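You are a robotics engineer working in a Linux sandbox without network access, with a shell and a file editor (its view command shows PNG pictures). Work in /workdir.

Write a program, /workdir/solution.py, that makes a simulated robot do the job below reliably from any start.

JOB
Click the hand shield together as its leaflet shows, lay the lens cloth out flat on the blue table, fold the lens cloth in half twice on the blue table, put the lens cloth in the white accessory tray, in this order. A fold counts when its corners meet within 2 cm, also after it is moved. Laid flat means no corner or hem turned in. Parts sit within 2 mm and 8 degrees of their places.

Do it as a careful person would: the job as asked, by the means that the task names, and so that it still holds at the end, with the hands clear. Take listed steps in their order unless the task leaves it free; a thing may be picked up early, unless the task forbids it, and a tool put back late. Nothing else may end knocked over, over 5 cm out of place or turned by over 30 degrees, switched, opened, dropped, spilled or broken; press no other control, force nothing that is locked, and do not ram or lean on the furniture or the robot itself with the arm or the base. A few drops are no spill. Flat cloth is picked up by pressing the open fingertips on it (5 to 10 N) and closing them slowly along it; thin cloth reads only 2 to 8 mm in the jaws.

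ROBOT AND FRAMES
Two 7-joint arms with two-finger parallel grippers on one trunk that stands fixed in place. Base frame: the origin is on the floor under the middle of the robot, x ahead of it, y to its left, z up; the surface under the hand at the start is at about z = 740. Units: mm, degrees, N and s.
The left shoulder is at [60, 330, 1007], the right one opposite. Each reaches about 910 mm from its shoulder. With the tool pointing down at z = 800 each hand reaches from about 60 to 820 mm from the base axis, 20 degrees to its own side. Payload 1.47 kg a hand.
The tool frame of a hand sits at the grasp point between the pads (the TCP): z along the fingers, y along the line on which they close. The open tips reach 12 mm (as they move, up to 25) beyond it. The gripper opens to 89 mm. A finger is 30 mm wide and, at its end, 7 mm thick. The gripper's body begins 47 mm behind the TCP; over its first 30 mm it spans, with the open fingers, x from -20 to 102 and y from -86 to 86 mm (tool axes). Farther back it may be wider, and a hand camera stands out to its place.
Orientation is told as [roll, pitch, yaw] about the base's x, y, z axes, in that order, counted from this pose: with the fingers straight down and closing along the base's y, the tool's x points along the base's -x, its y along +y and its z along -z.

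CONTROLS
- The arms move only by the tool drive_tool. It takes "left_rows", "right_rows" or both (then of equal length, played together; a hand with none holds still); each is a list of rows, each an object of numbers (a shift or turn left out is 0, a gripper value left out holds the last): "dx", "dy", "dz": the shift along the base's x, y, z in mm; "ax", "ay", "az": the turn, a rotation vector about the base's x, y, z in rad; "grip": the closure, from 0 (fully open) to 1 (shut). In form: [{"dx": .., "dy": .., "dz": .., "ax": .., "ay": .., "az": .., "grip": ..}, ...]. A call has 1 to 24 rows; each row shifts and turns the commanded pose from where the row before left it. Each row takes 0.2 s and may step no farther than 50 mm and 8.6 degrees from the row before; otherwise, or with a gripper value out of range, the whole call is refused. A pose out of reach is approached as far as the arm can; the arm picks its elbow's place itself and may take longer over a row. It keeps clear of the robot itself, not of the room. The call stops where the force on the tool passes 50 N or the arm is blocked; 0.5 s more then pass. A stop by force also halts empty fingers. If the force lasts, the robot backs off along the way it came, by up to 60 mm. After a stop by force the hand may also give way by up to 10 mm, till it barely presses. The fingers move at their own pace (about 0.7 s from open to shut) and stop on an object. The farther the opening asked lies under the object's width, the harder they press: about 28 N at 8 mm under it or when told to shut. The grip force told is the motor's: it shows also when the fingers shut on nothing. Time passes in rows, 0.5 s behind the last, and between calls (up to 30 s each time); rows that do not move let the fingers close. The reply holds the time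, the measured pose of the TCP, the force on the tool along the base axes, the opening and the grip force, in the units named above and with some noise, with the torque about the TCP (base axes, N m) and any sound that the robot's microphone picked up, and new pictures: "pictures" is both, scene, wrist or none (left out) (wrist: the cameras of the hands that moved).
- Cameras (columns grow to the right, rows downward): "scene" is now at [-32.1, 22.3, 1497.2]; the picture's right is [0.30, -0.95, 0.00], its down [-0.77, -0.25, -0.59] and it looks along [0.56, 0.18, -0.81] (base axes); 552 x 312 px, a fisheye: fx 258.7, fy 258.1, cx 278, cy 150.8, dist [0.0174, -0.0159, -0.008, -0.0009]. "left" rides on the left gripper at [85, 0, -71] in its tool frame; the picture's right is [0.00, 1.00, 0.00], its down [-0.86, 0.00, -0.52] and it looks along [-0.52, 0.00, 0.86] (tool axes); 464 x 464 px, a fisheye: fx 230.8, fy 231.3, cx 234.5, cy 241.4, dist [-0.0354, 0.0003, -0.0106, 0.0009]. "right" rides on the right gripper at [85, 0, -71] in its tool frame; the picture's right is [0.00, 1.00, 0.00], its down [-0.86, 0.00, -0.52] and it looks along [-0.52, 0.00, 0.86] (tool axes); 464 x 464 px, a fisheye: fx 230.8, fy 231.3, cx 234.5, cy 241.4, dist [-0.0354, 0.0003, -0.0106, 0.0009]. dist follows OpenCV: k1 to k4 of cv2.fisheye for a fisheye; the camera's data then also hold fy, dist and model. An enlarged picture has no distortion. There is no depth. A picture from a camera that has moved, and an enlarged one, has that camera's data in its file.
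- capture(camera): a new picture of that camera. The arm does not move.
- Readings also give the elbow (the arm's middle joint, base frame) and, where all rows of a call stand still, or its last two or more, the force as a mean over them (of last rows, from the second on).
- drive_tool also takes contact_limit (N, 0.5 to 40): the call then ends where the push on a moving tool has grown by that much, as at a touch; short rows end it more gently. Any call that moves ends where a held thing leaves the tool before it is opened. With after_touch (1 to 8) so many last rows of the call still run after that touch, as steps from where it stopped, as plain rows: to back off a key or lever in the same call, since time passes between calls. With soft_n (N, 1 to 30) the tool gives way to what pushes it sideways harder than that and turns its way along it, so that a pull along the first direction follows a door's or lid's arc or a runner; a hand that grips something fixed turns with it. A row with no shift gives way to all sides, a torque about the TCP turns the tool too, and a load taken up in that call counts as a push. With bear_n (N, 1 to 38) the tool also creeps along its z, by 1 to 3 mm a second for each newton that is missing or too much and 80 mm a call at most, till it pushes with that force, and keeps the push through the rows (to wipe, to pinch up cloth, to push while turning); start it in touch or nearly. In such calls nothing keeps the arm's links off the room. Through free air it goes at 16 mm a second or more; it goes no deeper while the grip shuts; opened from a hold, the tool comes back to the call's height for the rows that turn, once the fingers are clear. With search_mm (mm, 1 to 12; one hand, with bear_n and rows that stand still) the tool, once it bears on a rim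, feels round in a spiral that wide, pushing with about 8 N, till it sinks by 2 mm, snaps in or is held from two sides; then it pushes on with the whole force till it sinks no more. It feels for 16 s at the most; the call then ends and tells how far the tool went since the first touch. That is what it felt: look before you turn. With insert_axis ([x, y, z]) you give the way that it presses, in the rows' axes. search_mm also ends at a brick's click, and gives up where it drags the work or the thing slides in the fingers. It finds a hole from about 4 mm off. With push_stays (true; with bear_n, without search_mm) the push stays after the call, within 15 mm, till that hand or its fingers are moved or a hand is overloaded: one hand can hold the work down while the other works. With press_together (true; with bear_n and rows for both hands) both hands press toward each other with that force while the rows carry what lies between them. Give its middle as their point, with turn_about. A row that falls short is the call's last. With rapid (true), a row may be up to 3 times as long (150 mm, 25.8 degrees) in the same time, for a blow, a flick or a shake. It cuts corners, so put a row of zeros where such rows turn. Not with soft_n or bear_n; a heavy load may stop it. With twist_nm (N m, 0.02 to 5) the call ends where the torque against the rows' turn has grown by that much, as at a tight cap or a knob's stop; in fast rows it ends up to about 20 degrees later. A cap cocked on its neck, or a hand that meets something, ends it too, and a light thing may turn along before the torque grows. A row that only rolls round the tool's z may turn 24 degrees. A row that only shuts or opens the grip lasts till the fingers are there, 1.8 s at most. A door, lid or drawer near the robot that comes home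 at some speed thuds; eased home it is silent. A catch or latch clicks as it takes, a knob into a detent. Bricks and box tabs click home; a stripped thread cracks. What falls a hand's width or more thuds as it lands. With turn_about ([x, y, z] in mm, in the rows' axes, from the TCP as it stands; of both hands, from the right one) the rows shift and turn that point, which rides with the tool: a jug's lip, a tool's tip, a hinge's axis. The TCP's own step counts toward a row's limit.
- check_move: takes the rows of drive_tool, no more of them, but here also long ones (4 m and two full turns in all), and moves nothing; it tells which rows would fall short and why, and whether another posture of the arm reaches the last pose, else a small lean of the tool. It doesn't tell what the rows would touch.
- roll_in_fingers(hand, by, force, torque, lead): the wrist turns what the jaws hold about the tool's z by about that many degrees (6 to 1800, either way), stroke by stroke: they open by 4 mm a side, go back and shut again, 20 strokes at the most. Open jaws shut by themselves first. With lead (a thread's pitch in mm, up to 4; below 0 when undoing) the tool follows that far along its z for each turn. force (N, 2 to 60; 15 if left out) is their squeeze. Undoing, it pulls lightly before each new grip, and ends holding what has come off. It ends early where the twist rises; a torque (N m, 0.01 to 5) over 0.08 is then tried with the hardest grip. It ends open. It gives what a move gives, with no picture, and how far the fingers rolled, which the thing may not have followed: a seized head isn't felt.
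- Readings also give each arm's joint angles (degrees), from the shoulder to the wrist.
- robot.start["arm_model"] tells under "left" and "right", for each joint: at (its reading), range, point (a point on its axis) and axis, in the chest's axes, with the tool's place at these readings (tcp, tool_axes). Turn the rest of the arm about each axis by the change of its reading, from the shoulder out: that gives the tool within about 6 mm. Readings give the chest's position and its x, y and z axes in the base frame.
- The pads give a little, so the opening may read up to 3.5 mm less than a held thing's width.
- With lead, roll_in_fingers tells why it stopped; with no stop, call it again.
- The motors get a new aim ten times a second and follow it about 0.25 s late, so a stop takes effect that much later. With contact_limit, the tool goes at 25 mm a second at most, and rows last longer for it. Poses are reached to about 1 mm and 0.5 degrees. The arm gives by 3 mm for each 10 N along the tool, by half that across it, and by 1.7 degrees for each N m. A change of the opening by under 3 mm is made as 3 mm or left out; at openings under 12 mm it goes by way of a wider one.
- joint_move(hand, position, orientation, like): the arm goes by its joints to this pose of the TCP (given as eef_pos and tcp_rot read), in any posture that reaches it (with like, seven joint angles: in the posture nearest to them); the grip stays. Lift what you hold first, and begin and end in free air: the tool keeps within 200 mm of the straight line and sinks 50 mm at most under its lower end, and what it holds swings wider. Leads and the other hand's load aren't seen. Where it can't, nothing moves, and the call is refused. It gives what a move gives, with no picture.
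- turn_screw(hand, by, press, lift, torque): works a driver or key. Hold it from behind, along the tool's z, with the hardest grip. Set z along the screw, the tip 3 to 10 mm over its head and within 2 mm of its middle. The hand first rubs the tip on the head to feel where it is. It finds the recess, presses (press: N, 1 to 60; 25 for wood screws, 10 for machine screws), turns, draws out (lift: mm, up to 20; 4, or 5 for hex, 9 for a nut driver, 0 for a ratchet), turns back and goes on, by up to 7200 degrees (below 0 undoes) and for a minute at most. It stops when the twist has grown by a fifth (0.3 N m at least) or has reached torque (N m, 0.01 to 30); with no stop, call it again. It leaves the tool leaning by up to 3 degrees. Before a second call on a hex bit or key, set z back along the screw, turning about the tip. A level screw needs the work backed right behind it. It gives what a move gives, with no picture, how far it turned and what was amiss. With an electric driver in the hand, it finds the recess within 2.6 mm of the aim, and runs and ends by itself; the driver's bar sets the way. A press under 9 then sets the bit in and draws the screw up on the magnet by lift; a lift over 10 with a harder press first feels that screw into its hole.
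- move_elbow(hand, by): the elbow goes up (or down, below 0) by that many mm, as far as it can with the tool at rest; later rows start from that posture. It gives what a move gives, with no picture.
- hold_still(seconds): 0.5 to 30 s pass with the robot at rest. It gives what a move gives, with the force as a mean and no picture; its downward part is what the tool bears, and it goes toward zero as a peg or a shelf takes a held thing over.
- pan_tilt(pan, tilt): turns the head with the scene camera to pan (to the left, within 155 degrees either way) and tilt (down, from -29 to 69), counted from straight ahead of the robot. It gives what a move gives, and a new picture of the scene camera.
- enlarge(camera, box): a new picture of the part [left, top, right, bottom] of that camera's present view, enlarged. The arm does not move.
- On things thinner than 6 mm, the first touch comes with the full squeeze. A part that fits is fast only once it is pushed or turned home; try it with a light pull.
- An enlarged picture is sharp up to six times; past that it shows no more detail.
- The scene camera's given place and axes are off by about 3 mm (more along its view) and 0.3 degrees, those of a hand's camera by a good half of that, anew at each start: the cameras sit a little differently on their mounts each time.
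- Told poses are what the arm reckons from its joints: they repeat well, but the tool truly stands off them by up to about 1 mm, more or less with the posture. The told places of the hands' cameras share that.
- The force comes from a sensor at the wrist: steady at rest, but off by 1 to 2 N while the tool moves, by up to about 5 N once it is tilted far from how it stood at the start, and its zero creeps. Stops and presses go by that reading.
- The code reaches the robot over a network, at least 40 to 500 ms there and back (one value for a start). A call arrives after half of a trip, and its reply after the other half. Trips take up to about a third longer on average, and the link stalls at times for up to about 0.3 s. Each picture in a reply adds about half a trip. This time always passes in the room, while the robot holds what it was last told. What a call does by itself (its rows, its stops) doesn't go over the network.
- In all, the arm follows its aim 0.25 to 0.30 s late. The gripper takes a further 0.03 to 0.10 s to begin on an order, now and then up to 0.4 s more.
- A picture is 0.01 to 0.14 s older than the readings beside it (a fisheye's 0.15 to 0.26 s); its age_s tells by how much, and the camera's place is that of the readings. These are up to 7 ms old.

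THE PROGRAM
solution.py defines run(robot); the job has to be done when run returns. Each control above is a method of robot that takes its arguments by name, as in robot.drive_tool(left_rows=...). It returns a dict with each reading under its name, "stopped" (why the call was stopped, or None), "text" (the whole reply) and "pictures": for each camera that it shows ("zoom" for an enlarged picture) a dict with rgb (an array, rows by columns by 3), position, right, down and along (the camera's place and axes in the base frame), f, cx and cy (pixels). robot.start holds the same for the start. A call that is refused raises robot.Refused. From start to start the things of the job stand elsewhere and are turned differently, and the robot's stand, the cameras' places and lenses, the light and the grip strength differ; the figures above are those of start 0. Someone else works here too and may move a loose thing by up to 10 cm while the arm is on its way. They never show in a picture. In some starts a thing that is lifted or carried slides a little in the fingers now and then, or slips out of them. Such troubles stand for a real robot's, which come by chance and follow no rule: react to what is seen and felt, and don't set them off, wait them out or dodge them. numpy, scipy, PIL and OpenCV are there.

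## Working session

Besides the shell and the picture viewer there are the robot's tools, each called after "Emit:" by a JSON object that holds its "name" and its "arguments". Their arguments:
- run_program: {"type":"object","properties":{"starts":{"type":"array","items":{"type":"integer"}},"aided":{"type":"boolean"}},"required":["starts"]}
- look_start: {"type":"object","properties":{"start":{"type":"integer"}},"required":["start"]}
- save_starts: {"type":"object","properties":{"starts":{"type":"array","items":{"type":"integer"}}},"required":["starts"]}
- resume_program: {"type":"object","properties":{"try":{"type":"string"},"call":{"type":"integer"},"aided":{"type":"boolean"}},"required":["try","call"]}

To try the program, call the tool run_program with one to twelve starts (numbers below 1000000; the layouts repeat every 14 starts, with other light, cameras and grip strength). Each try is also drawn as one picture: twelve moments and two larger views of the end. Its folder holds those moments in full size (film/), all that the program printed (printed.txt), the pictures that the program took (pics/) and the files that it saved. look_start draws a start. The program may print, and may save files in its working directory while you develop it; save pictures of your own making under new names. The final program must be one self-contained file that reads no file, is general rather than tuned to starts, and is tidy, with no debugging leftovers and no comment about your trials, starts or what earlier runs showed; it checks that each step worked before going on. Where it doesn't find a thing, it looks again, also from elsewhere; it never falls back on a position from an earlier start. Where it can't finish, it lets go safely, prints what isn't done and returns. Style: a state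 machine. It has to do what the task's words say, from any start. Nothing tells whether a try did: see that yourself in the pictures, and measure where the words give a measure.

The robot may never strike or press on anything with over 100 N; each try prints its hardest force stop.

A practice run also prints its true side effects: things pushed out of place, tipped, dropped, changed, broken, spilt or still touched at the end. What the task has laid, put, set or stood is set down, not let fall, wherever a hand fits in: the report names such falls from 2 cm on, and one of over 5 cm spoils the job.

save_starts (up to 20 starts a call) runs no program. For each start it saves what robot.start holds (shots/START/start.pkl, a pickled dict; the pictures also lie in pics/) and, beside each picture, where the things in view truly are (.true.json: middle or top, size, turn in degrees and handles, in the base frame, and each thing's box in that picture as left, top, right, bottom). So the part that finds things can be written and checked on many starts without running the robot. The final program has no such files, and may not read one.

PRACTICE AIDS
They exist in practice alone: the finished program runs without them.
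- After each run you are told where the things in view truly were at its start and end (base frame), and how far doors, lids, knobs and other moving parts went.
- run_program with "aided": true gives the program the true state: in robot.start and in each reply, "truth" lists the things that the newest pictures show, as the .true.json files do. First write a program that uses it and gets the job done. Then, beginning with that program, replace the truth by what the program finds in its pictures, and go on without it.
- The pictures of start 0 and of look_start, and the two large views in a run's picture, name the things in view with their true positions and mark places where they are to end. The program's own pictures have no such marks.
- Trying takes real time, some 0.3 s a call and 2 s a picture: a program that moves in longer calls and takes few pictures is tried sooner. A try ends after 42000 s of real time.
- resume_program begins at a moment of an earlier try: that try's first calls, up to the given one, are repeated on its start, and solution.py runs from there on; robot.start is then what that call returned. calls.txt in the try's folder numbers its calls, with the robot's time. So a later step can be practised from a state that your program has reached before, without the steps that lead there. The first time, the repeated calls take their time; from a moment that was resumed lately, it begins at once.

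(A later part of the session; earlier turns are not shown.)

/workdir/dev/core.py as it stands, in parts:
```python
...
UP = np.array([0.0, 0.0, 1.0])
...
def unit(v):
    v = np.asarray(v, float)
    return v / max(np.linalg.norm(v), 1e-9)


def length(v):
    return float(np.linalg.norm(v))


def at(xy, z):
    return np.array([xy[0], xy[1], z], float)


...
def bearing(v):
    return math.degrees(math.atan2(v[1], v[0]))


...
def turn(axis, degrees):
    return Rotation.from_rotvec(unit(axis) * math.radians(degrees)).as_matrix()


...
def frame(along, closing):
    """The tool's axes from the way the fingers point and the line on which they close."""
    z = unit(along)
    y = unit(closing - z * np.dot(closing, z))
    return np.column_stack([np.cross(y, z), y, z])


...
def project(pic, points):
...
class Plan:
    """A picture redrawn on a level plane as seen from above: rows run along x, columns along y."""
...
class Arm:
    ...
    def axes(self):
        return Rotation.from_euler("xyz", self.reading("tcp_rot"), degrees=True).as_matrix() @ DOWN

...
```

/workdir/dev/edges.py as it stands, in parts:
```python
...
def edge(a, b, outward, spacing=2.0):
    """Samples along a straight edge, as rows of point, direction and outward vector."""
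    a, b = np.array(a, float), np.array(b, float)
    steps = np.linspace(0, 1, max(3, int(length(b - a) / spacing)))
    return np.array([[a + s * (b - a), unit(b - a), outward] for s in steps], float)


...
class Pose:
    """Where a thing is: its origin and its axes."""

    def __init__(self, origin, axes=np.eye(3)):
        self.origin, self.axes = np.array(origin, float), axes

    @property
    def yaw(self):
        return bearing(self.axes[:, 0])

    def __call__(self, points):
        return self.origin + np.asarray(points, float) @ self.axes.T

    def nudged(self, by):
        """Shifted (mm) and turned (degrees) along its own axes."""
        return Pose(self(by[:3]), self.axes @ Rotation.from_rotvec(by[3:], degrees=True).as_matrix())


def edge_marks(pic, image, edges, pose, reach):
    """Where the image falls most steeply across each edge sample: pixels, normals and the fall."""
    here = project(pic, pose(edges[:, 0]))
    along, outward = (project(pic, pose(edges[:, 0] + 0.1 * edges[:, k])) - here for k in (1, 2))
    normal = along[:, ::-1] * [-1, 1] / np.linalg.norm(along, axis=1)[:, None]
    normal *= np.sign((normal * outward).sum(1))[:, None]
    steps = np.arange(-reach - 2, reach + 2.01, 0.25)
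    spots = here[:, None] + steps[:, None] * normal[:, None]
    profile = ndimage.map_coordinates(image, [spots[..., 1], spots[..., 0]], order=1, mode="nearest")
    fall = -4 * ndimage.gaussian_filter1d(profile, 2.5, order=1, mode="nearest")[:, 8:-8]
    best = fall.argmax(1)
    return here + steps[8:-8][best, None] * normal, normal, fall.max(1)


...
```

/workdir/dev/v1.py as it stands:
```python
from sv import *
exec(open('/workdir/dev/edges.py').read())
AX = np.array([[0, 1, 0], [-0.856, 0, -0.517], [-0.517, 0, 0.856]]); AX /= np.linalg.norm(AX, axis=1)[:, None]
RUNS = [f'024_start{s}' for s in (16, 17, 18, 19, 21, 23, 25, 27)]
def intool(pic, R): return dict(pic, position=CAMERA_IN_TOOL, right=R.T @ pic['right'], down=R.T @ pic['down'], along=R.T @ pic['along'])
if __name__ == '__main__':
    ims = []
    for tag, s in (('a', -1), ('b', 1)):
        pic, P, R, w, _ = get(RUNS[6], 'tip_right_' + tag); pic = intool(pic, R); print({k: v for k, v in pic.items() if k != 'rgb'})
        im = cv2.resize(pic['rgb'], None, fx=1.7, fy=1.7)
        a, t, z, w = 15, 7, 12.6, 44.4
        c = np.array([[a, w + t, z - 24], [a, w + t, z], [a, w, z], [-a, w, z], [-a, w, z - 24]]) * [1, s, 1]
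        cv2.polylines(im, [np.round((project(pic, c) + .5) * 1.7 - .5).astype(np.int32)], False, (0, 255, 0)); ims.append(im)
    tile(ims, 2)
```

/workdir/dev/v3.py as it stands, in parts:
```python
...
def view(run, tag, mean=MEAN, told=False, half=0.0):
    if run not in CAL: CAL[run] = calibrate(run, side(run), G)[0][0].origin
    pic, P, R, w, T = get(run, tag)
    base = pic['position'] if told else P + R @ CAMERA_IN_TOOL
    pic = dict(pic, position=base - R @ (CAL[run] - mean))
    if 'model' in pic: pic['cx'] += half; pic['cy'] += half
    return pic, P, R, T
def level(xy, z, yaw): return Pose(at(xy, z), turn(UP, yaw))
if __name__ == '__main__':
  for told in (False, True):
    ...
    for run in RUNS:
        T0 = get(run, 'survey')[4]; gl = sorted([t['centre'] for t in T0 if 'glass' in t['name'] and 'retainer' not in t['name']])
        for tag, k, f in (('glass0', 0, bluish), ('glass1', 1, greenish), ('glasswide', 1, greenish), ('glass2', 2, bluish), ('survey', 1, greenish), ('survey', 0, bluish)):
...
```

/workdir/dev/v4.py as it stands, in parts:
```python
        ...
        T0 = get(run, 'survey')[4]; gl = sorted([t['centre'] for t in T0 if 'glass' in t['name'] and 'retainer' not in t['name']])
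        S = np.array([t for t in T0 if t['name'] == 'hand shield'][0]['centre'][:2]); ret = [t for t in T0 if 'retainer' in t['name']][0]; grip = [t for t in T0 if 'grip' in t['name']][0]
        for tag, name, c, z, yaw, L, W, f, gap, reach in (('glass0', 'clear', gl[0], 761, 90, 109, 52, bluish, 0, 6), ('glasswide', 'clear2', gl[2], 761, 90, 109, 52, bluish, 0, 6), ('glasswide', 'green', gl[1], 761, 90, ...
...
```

View /workdir/pics/m.png

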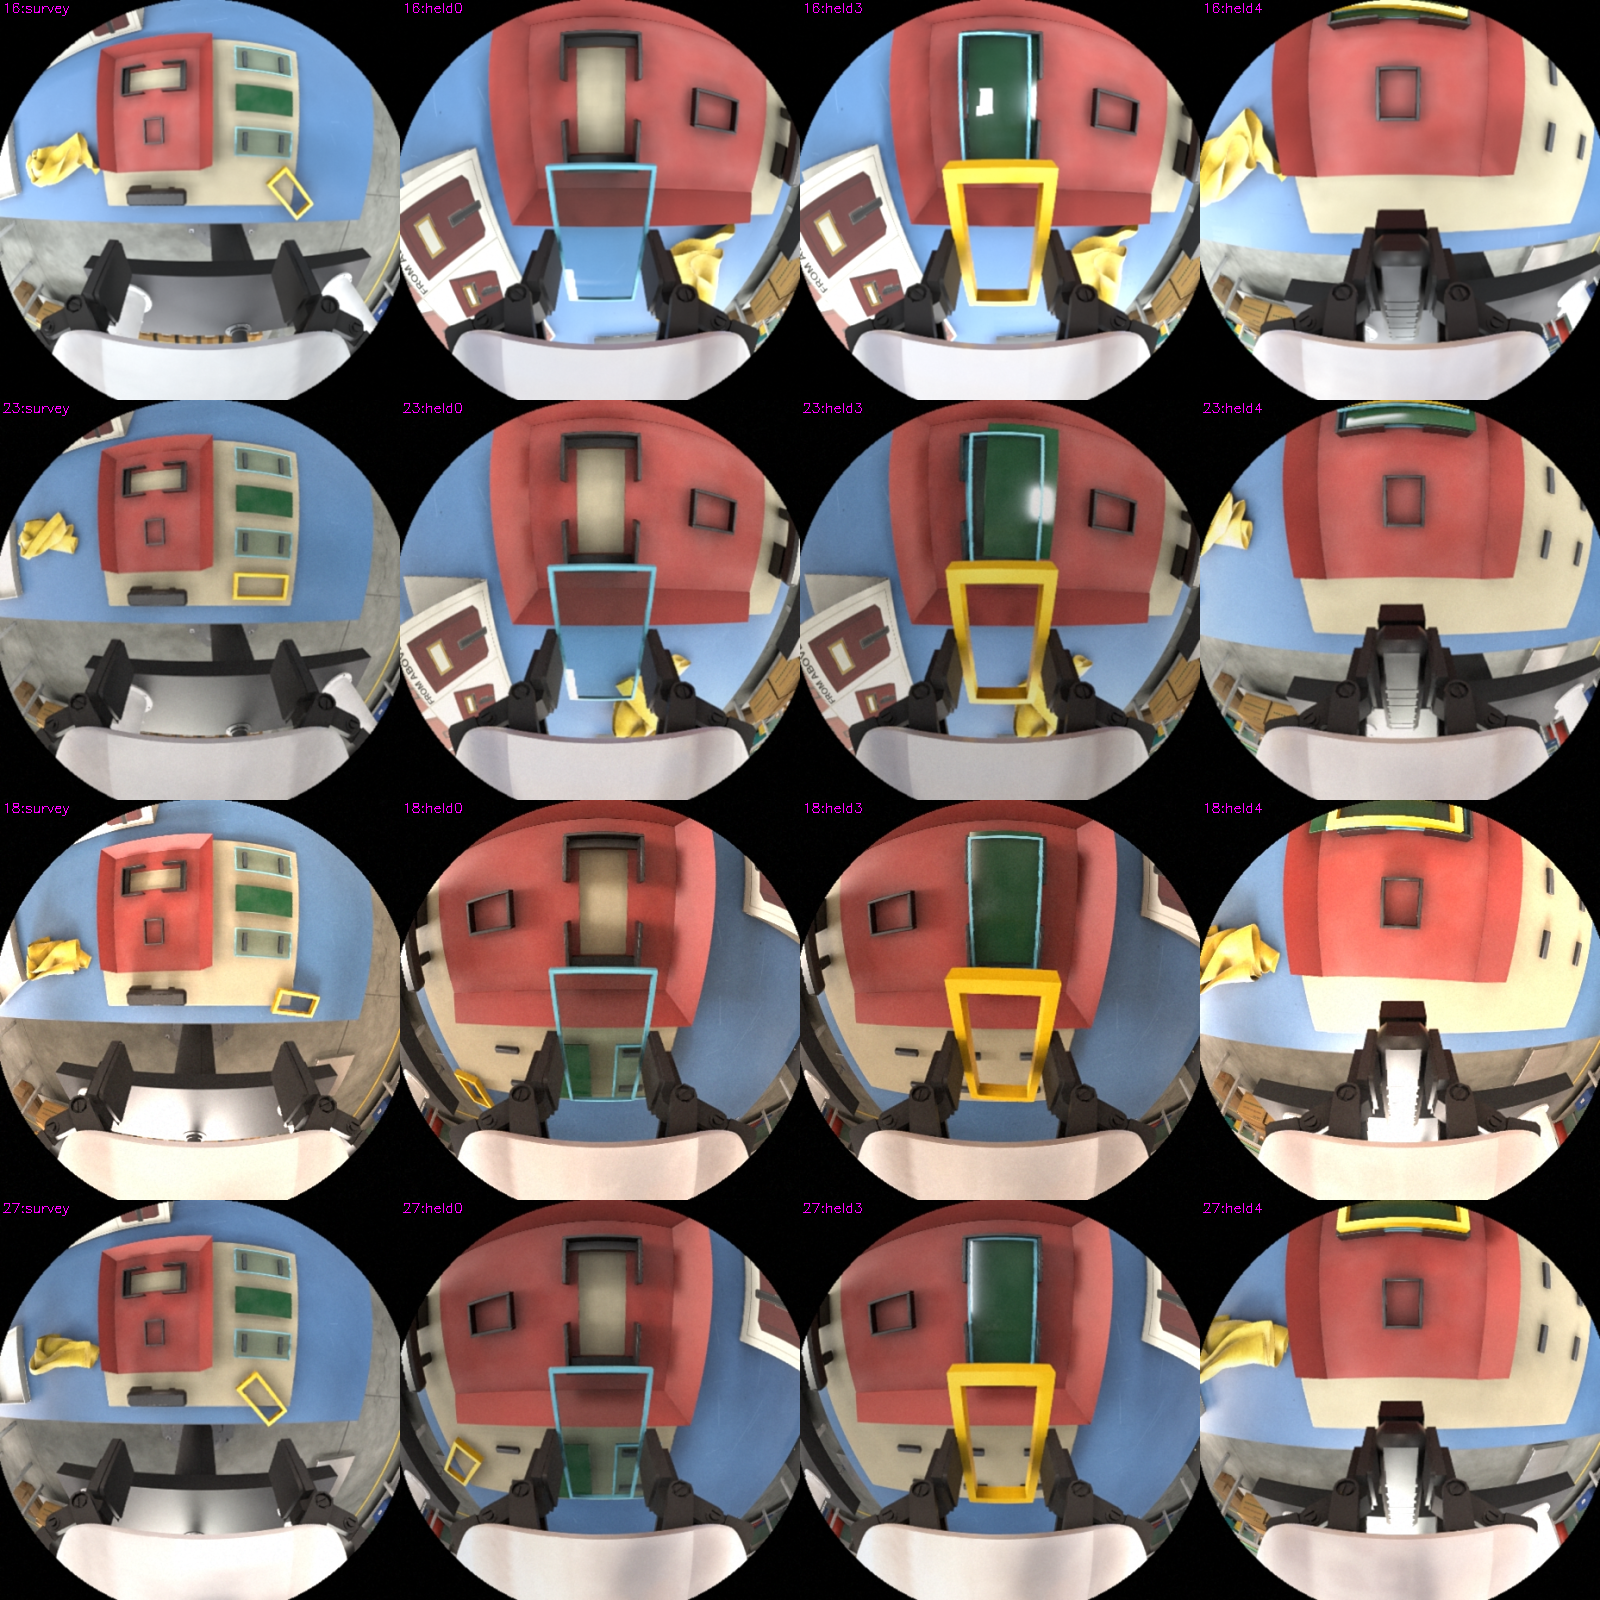

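```bash
cd /workdir
cat > dev/vis.py <<'E'
# ---------------------------------------------------------------- finding rigid things

def shades(rgb):
    return np.moveaxis(cv2.GaussianBlur(rgb.astype(np.float32), (0, 0), 0.6), 2, 0)


def cyan(rgb):
    r, g, _ = shades(rgb)
    return g - r


def green(rgb):
    r, g, b = shades(rgb)
    return g - np.maximum(r, b)


def amber(rgb):
    r, g, b = shades(rgb)
    return np.minimum(r, g) - b


def not_red(rgb):
    return np.minimum(cyan(rgb), 0)


def black(rgb):
    return -shades(rgb).max(0)


def block(x, y, z, bevel=0.0):
    """The corners of a box with these spans, its edges cut back by bevel."""
    corners = np.array([[a, b, c] for a in x for b in y for c in z], float)
    inward = np.sign(corners.mean(0) - corners) * bevel
    return np.concatenate([corners + inward * (1 - keep) for keep in np.eye(3)]) if bevel else corners


def slab(long, wide, high):
    return block((-long / 2, long / 2), (-wide / 2, wide / 2), (0, high))


def edge(a, b, outward, spacing=1.5):
    """Samples along a straight edge, as rows of point, direction and outward vector."""
    a, b = np.array(a, float), np.array(b, float)
    count = max(1, int(length(b - a) / spacing))
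    return np.array([[a + (k + 0.5) / count * (b - a), unit(b - a), outward] for k in range(count)], float)


class Pose:
    """Where a thing is: its origin and its axes."""

    def __init__(self, origin, axes=np.eye(3)):
        self.origin, self.axes = np.array(origin, float), axes

    @property
    def yaw(self):
        return bearing(self.axes[:, 0])

    @property
    def tilt(self):
        return math.degrees(math.acos(np.clip(self.axes[2, 2], -1, 1)))

    def __call__(self, points):
        return self.origin + np.asarray(points, float) @ self.axes.T

    def __matmul__(self, other):
        return Pose(self(other.origin), self.axes @ other.axes)

    def inverse(self):
        return Pose(-self.origin @ self.axes, self.axes.T)

    def nudged(self, by):
        """Shifted (mm) and turned (degrees) along its own axes."""
        return self @ Pose(by[:3], Rotation.from_rotvec(by[3:], degrees=True).as_matrix())


def level(xy, z, yaw):
    return Pose(at(xy, z), turn(UP, yaw))


def edge_marks(pic, image, edges, pose, reach):
    """Where the image falls most steeply across each edge sample: pixels, normals and the fall."""
    here = project(pic, pose(edges[:, 0]))
    along, outward = (project(pic, pose(edges[:, 0] + 0.1 * edges[:, k])) - here for k in (1, 2))
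    normal = along[:, ::-1] * [-1, 1] / np.maximum(np.linalg.norm(along, axis=1), 1e-9)[:, None]
    normal *= np.sign((normal * outward).sum(1))[:, None]
    steps = np.arange(-reach - 2, reach + 2.01, 0.25)
    spots = here[:, None] + steps[:, None] * normal[:, None]
    profile = ndimage.map_coordinates(image, [spots[..., 1], spots[..., 0]], order=1, mode="nearest")
    fall = -4 * ndimage.gaussian_filter1d(profile, 2.5, order=1, mode="nearest")[:, 8:-8]
    return here + steps[8:-8][fall.argmax(1), None] * normal, normal, fall.max(1)


def align(views, edges_of, pose, free, reaches, least=3.0):
    """Move a model's edges onto those in the (picture, image) views: the pose, and the share that fits."""
    def moved(values):
        by = np.zeros(6)
        by[list(free)] = values
        return pose.nudged(by)

    def misses(values):
        trial = moved(values)
        return strong * np.concatenate([((project(pic, trial(edges[:, 0])) - pixels) * normal).sum(1)
                                        for pic, edges, pixels, normal, _ in marks])

    for reach in reaches:
        marks = []
        for pic, image in views:
            edges = edges_of(pic, pose)
            marks.append((pic, edges, *edge_marks(pic, image, edges, pose, reach)))
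        strong = np.concatenate([mark[4] > least for mark in marks])
        found = optimize.least_squares(lambda values: np.r_[misses(values), 0.02 * values], np.zeros(len(free)),
                                       loss="cauchy", f_scale=reach / 5, max_nfev=20)
        pose = moved(found.x)
    return pose, float(np.mean(strong & (np.abs(found.fun[:len(strong)]) < reaches[-1] / 2)))


class Model:
    """A rigid thing made of convex blocks, with the shade that sets it off from its surroundings."""

    def __init__(self, name, shade, blocks, gap=0.0):
        self.name, self.shade, self.blocks, self.gap = name, shade, blocks, gap
        self.size = np.ptp(np.concatenate(blocks), axis=0)

    def edges(self, pic, pose):
        """Samples of the outline that this camera sees."""
        eye = pose.inverse()(pic["position"])
        view = frame(-eye, np.cross(eye, [0.3, 1, 0.1]))
        def flatten(points):
            local = (points - eye) @ view
            return (100 * local[..., :2] / local[..., 2:]).astype(np.float32)
        hulls = [corners[cv2.convexHull(flatten(corners), returnPoints=False).ravel()] for corners in self.blocks]
        samples = []
        for hull in hulls:
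            others = [flatten(other) for other in hulls if other is not hull]
            for a, b in zip(hull, np.roll(hull, 1, 0)):
                outward = unit(np.cross(a - eye, b - eye))
                samples += [s for s in edge(a, b, outward * np.sign(outward @ (a - hull.mean(0))))
                            if abs(s[0, 0]) >= self.gap / 2
                            and all(cv2.pointPolygonTest(other, flatten(s[0]).tolist(), True) < -0.3 for other in others)]
        return np.array(samples)

    def fit(self, pics, pose, free=(0, 1, 5), reaches=(8, 4, 2)):
        return align([(pic, self.shade(pic["rgb"])) for pic in pics], self.edges, pose, free, reaches)

    def guesses(self, plan, allowed, count=3):
        """The level poses at which the plan shows this thing's oblong best."""
        image = self.shade(plan.rgb)
        middle = (np.array(image.shape[::-1]) - 1) / 2
        best, best_yaw = np.zeros(image.shape), np.zeros(image.shape)
        for yaw in range(0, 180, 6):
            spin = cv2.getRotationMatrix2D(tuple(middle), -yaw, 1)
            turned = cv2.warpAffine(image, spin, image.shape[::-1], borderMode=cv2.BORDER_REPLICATE)
            sides = []
            for axis in (0, 1):
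                half, span = round(self.size[axis] / 2 / plan.step), round(0.9 * self.size[1 - axis] / plan.step)
                slope = np.clip(ndimage.gaussian_filter1d(turned, 0.8, axis, order=1), -15, 15)
                sides += [np.roll(ndimage.uniform_filter1d(ndimage.maximum_filter1d(s * slope, 4, axis), span, 1 - axis), s * half, axis)
                          for s in (-1, 1)]
            score = cv2.warpAffine(np.mean(sides, 0) + np.min(sides, 0), spin, image.shape[::-1], flags=cv2.WARP_INVERSE_MAP)
            best_yaw[score > best] = yaw
            best = np.maximum(best, score)
        best = ndimage.gaussian_filter(best, 1.0) * (allowed & plan.seen)
        poses = []
        for _ in range(count):
            cell = np.unravel_index(best.argmax(), best.shape)
            if best[cell] < 4:
                break
            poses.append(level([plan.x[cell], plan.y[cell]], plan.z - self.size[2], best_yaw[cell]))
            poses[-1].score = best[cell]
            best[np.hypot(plan.x - plan.x[cell], plan.y - plan.y[cell]) < 35] = 0
        return poses


CLEAR = Model("clear cover glass", cyan, [slab(109.6, 52.6, 3)])
FILTER = Model("dark green filter glass", green, [slab(108.2, 51.2, 3)])
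RETAINER = Model("yellow retainer", amber, [slab(108.9, 51.9, 12)])
GRIP = Model("black grip", black, [block((-55, 55), (-14, 14), (20, 42), 4.5), block((15, 55), (-14, 14), (0, 20)),
                                   block((-35, -23), (-6, 6), (0, 20))])
HOLDER = Model("window holder", not_red, [slab(116, 59, 18.5)], gap=40)
SOCKET = Model("grip socket", not_red, [slab(47.5, 35.4, 9.5)])
E
cat > dev/v5.py <<'E'
from v3 import *
import v2, time
for run in RUNS: view(run, 'survey')
exec(open('/workdir/dev/vis.py').read())
def draw(pic, model, pose, im=None, zoom=1, colour=(0, 255, 0)):
    im = cv2.resize(pic['rgb'], None, fx=zoom, fy=zoom, interpolation=cv2.INTER_CUBIC) if im is None else im
    for q in project(pic, pose(model.edges(pic, pose)[:, 0])): cv2.circle(im, tuple(np.round((q + .5) * zoom - .5).astype(int).tolist()), 0, colour, -1)
    return im
def tr(T, name): return [t for t in T if name in t['name']][0]
if __name__ == '__main__':
  for run in RUNS:
    pic, P, R, T = view(run, 'survey'); S = np.array(tr(T, 'hand shield')['centre'][:2]); print(run)
    for m, z, names in ((CLEAR, 761, 'clear'), (FILTER, 761, 'filter'), (RETAINER, 762, 'retainer'), (GRIP, 785, 'grip'), (HOLDER, 771, 'hand'), (SOCKET, 762, 'hand')):
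        t0 = time.time(); plan = Plan(pic, S + [-40, -70], 330, z, 2.0); out = []
        for g in m.guesses(plan, plan.x > S[0] - 236):
            p, share = m.fit([pic], g, reaches=(5, 3, 2))
            d = min((p.origin[:2] - t['centre'][:2] for t in T if names in t['name']), key=length)
            out.append(f'{np.round(d, 1)} y{p.yaw:.0f} s{g.score:.0f} f{share:.2f}')
        print('  ', m.name[:8], ' | '.join(out), '%.2fs' % (time.time() - t0))
E
cd dev; python3 v5.py
```

```text
024_start16
   clear co [-78.8  -1.4] y90 s28 f0.50 | [ 0.1 -0.1] y90 s23 f1.00 | [-0.1  0.2] y90 s22 f1.00 0.34s
   dark gre [-0.2 -0. ] y90 s24 f0.98 | [ 36.2 192.8] y90 s17 f0.43 | [-178.4  -70.7] y48 s16 f0.60 0.35s
   yellow r [-1.2 -0.8] y46 s30 f1.00 | [265.6  60.7] y90 s18 f0.44 | [ 94.3 424.2] y62 s15 f0.22 0.36s
   black gr [-2.7  2.6] y90 s26 f0.99 | [226.1  -1.2] y91 s18 f0.47 | [  64.8 -223.5] y6 s16 f0.28 0.38s
   window h [46.9  0.9] y90 s25 f0.98 | [20.1 23.2] y8 s7 f0.24 | [-19.8 -18.5] y134 s7 f0.20 0.31s
   grip soc [-54.2   0.7] y-0 s28 f0.93 | [ 44.6 -33.4] y89 s14 f0.72 | [38.9 38.7] y111 s13 f0.39 0.27s
024_start17
   clear co [1.4 0.2] y90 s20 f1.00 | [-78.   -1.1] y90 s20 f0.50 | [1.  0.2] y90 s20 f1.00 0.32s
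   dark gre [ 47.3 205. ] y90 s11 f0.62 | [ 86.2 -13.9] y90 s11 f0.46 | [-193.4  -51.2] y-0 s10 f0.46 0.33s
   yellow r [-0.6 -0.7] y-0 s30 f0.98 | [275.3  38.4] y90 s19 f0.45 | [142.3 404.4] y11 s14 f0.37 0.35s
   black gr [-2.3  2.6] y90 s24 f0.99 | [227.   -1.2] y90 s17 f0.39 | [ 205.6 -222.6] y2 s15 f0.43 0.34s
   window h [48.   1.4] y90 s20 f0.97 | [ 72.6 -39.7] y161 s6 f0.24 | [18.3 29.3] y0 s6 f0.28 0.30s
   grip soc [-53.6   1.2] y-0 s22 f1.00 | [ 56.1 -38.4] y1 s11 f0.50 | [42.9 -7. ] y171 s9 f0.24 0.28s
024_start18
   clear co [-78.5  -0.9] y90 s30 f0.55 | [0.5 0.6] y90 s28 f0.99 | [ 0.8 -0.2] y90 s27 f0.99 0.33s
   dark gre [0.7 0. ] y90 s30 f0.99 | [-80.6   1.7] y90 s27 f0.53 | [79.2  0.8] y90 s26 f0.52 0.36s
   yellow r [0.4 0.7] y82 s30 f0.79 | [286.9  80.7] y90 s16 f0.44 | [108.3 482.6] y59 s15 f0.34 0.34s
   black gr [-1.2  3.4] y89 s26 f0.96 | [252.8  -3.6] y89 s17 f0.64 | [ 250.9 -193.1] y83 s17 f0.43 0.41s
   window h [48.2  1. ] y90 s25 f1.00 | [  81.3 -189.8] y90 s17 f0.40 | [ -75.2 -189.1] y90 s17 f0.39 0.31s
   grip soc [-52.4   1.3] y-0 s28 f0.99 | [-187.8 -290.1] y82 s16 f0.86 | [ 42.5 -39. ] y-0 s15 f0.53 0.31s
024_start19
   clear co [-77.6  -1.6] y90 s25 f0.50 | [ 1.5 -0.9] y90 s22 f1.00 | [ 1.1 -0.1] y90 s20 f1.00 0.33s
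   dark gre [ 1.3 -0.5] y90 s21 f1.00 | [ 35.6 192.8] y86 s14 f0.35 | [-58.  170.3] y90 s11 f0.37 0.36s
   yellow r [-1.1 -1. ] y33 s29 f0.96 | [280.4  47.2] y90 s16 f0.45 | [36.1 22.9] y32 s15 f0.50 0.34s
   black gr [-1.1  2.7] y89 s26 f0.99 | [   0.9 -230.6] y31 s17 f0.40 | [227.7  -1.6] y90 s16 f0.35 0.41s
   window h [48.9  0.5] y90 s23 f1.00 | [19.5 28.4] y0 s7 f0.27 | [81.4 35.4] y8 s7 f0.25 0.33s
   grip soc [-52.5   0.7] y0 s24 f1.00 | [ 46.6 -33.7] y89 s12 f0.70 | [37.8 38.1] y87 s11 f0.51 0.27s
024_start21
   clear co [-78.8  -1.4] y90 s29 f0.50 | [ 0.1 -0.1] y90 s25 f0.99 | [ 0.1 -0.2] y90 s21 f1.00 0.33s
   dark gre [ 0.2 -0.4] y90 s29 f0.98 | [ 36.4 192.6] y90 s18 f0.43 | [78.2  1.5] y90 s17 f0.50 0.35s
   yellow r [-0.8 -0.7] y113 s30 f0.96 | [251.9  49.7] y90 s15 f0.43 | [133.  440.6] y44 s13 f0.21 0.35s
   black gr [-2.5  2.2] y90 s25 f0.99 | [  63.3 -252.6] y24 s19 f0.47 | [227.5  -0.6] y90 s18 f0.45 0.43s
   window h [47.   0.7] y90 s25 f0.98 | [ -71.9 -190.9] y90 s9 f0.38 | [  84.4 -190.3] y94 s8 f0.43 0.33s
   grip soc [-54.    0.5] y0 s29 f1.00 | [ 44.7 -33.3] y90 s14 f0.66 | [35.8 37.8] y87 s13 f0.52 0.31s
024_start23
   clear co [-78.5  -1.1] y90 s25 f0.50 | [0.8 0.2] y90 s22 f1.00 | [0.1 0.2] y90 s22 f1.00 0.37s
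   dark gre [0.3 0.1] y90 s24 f0.99 | [ 34.6 205.1] y86 s15 f0.41 | [-60.1 170.8] y90 s11 f0.38 0.32s
   yellow r [-0.6 -0.3] y89 s30 f0.99 | [123.1 417.4] y36 s17 f0.33 | [251.   -5.9] y90 s17 f0.44 0.33s
   black gr [-3.3  3. ] y90 s25 f0.99 | [227.   0.] y91 s17 f0.42 | [  15.6 -184.3] y90 s16 f0.53 0.43s
   window h [47.2  1.4] y90 s24 f0.99 | [ -73.1 -191.1] y89 s8 f0.43 | [  85.4 -197.8] y94 s7 f0.42 0.29s
   grip soc [-54.3   1.3] y0 s26 f0.98 | [ 41.7 -38.7] y-0 s12 f0.53 | [35.9 39.1] y87 s11 f0.52 0.29s
024_start25
   clear co [-79.7  -1.4] y90 s21 f0.49 | [-1.  -0.3] y90 s20 f1.00 | [-0.9  0. ] y90 s19 f1.00 0.43s
   dark gre [-1.  0.] y90 s16 f0.99 | [ 46.  192.7] y90 s14 f0.61 | [ 84.  -14.7] y90 s10 f0.61 0.38s
   yellow r [2.4 5.7] y54 s30 f0.76 | [278.3  66.6] y90 s18 f0.43 | [27.1 31.2] y0 s15 f0.38 0.34s
   black gr [-3.4  2.6] y90 s26 f0.99 | [225.8  -0.7] y91 s16 f0.43 | [ 203.5 -222.6] y2 s15 f0.41 0.49s
   window h [46.5  0.8] y89 s23 f0.97 | [16.8 27.8] y0 s6 f0.27 | [ 75.9 -34.5] y170 s6 f0.24 0.24s
   grip soc [-54.7   0.6] y-0 s26 f0.99 | [ 43.8 -33.3] y89 s13 f0.64 | [37.9 33.2] y160 s10 f0.24 0.25s
024_start27
   clear co [-78.5  -0.9] y90 s25 f0.50 | [0.2 0.5] y90 s23 f1.00 | [0.5 0.4] y90 s23 f0.99 0.42s
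   dark gre [0.3 0.3] y90 s24 f0.99 | [ 36.3 204.7] y90 s15 f0.40 | [-82.5   2.4] y90 s12 f0.76 0.34s
   yellow r [-0.8 -0.3] y44 s30 f1.00 | [276.4   2.3] y90 s17 f0.44 | [25.5 24.5] y43 s14 f0.49 0.32s
   black gr [-2.7  2.7] y90 s25 f0.98 | [   0.9 -183.9] y44 s18 f0.43 | [ 2.261e+02 -2.000e-01] y91 s15 f0.44 0.42s
   window h [46.9  1.3] y90 s23 f0.99 | [ -72.5 -190.2] y88 s9 f0.40 | [  84.6 -190.2] y94 s8 f0.42 0.25s
   grip soc [-54.1   1. ] y-0 s23 f1.00 | [ 41.3 -38.8] y-0 s12 f0.55 | [36.1 40.1] y121 s11 f0.24 0.30s
```

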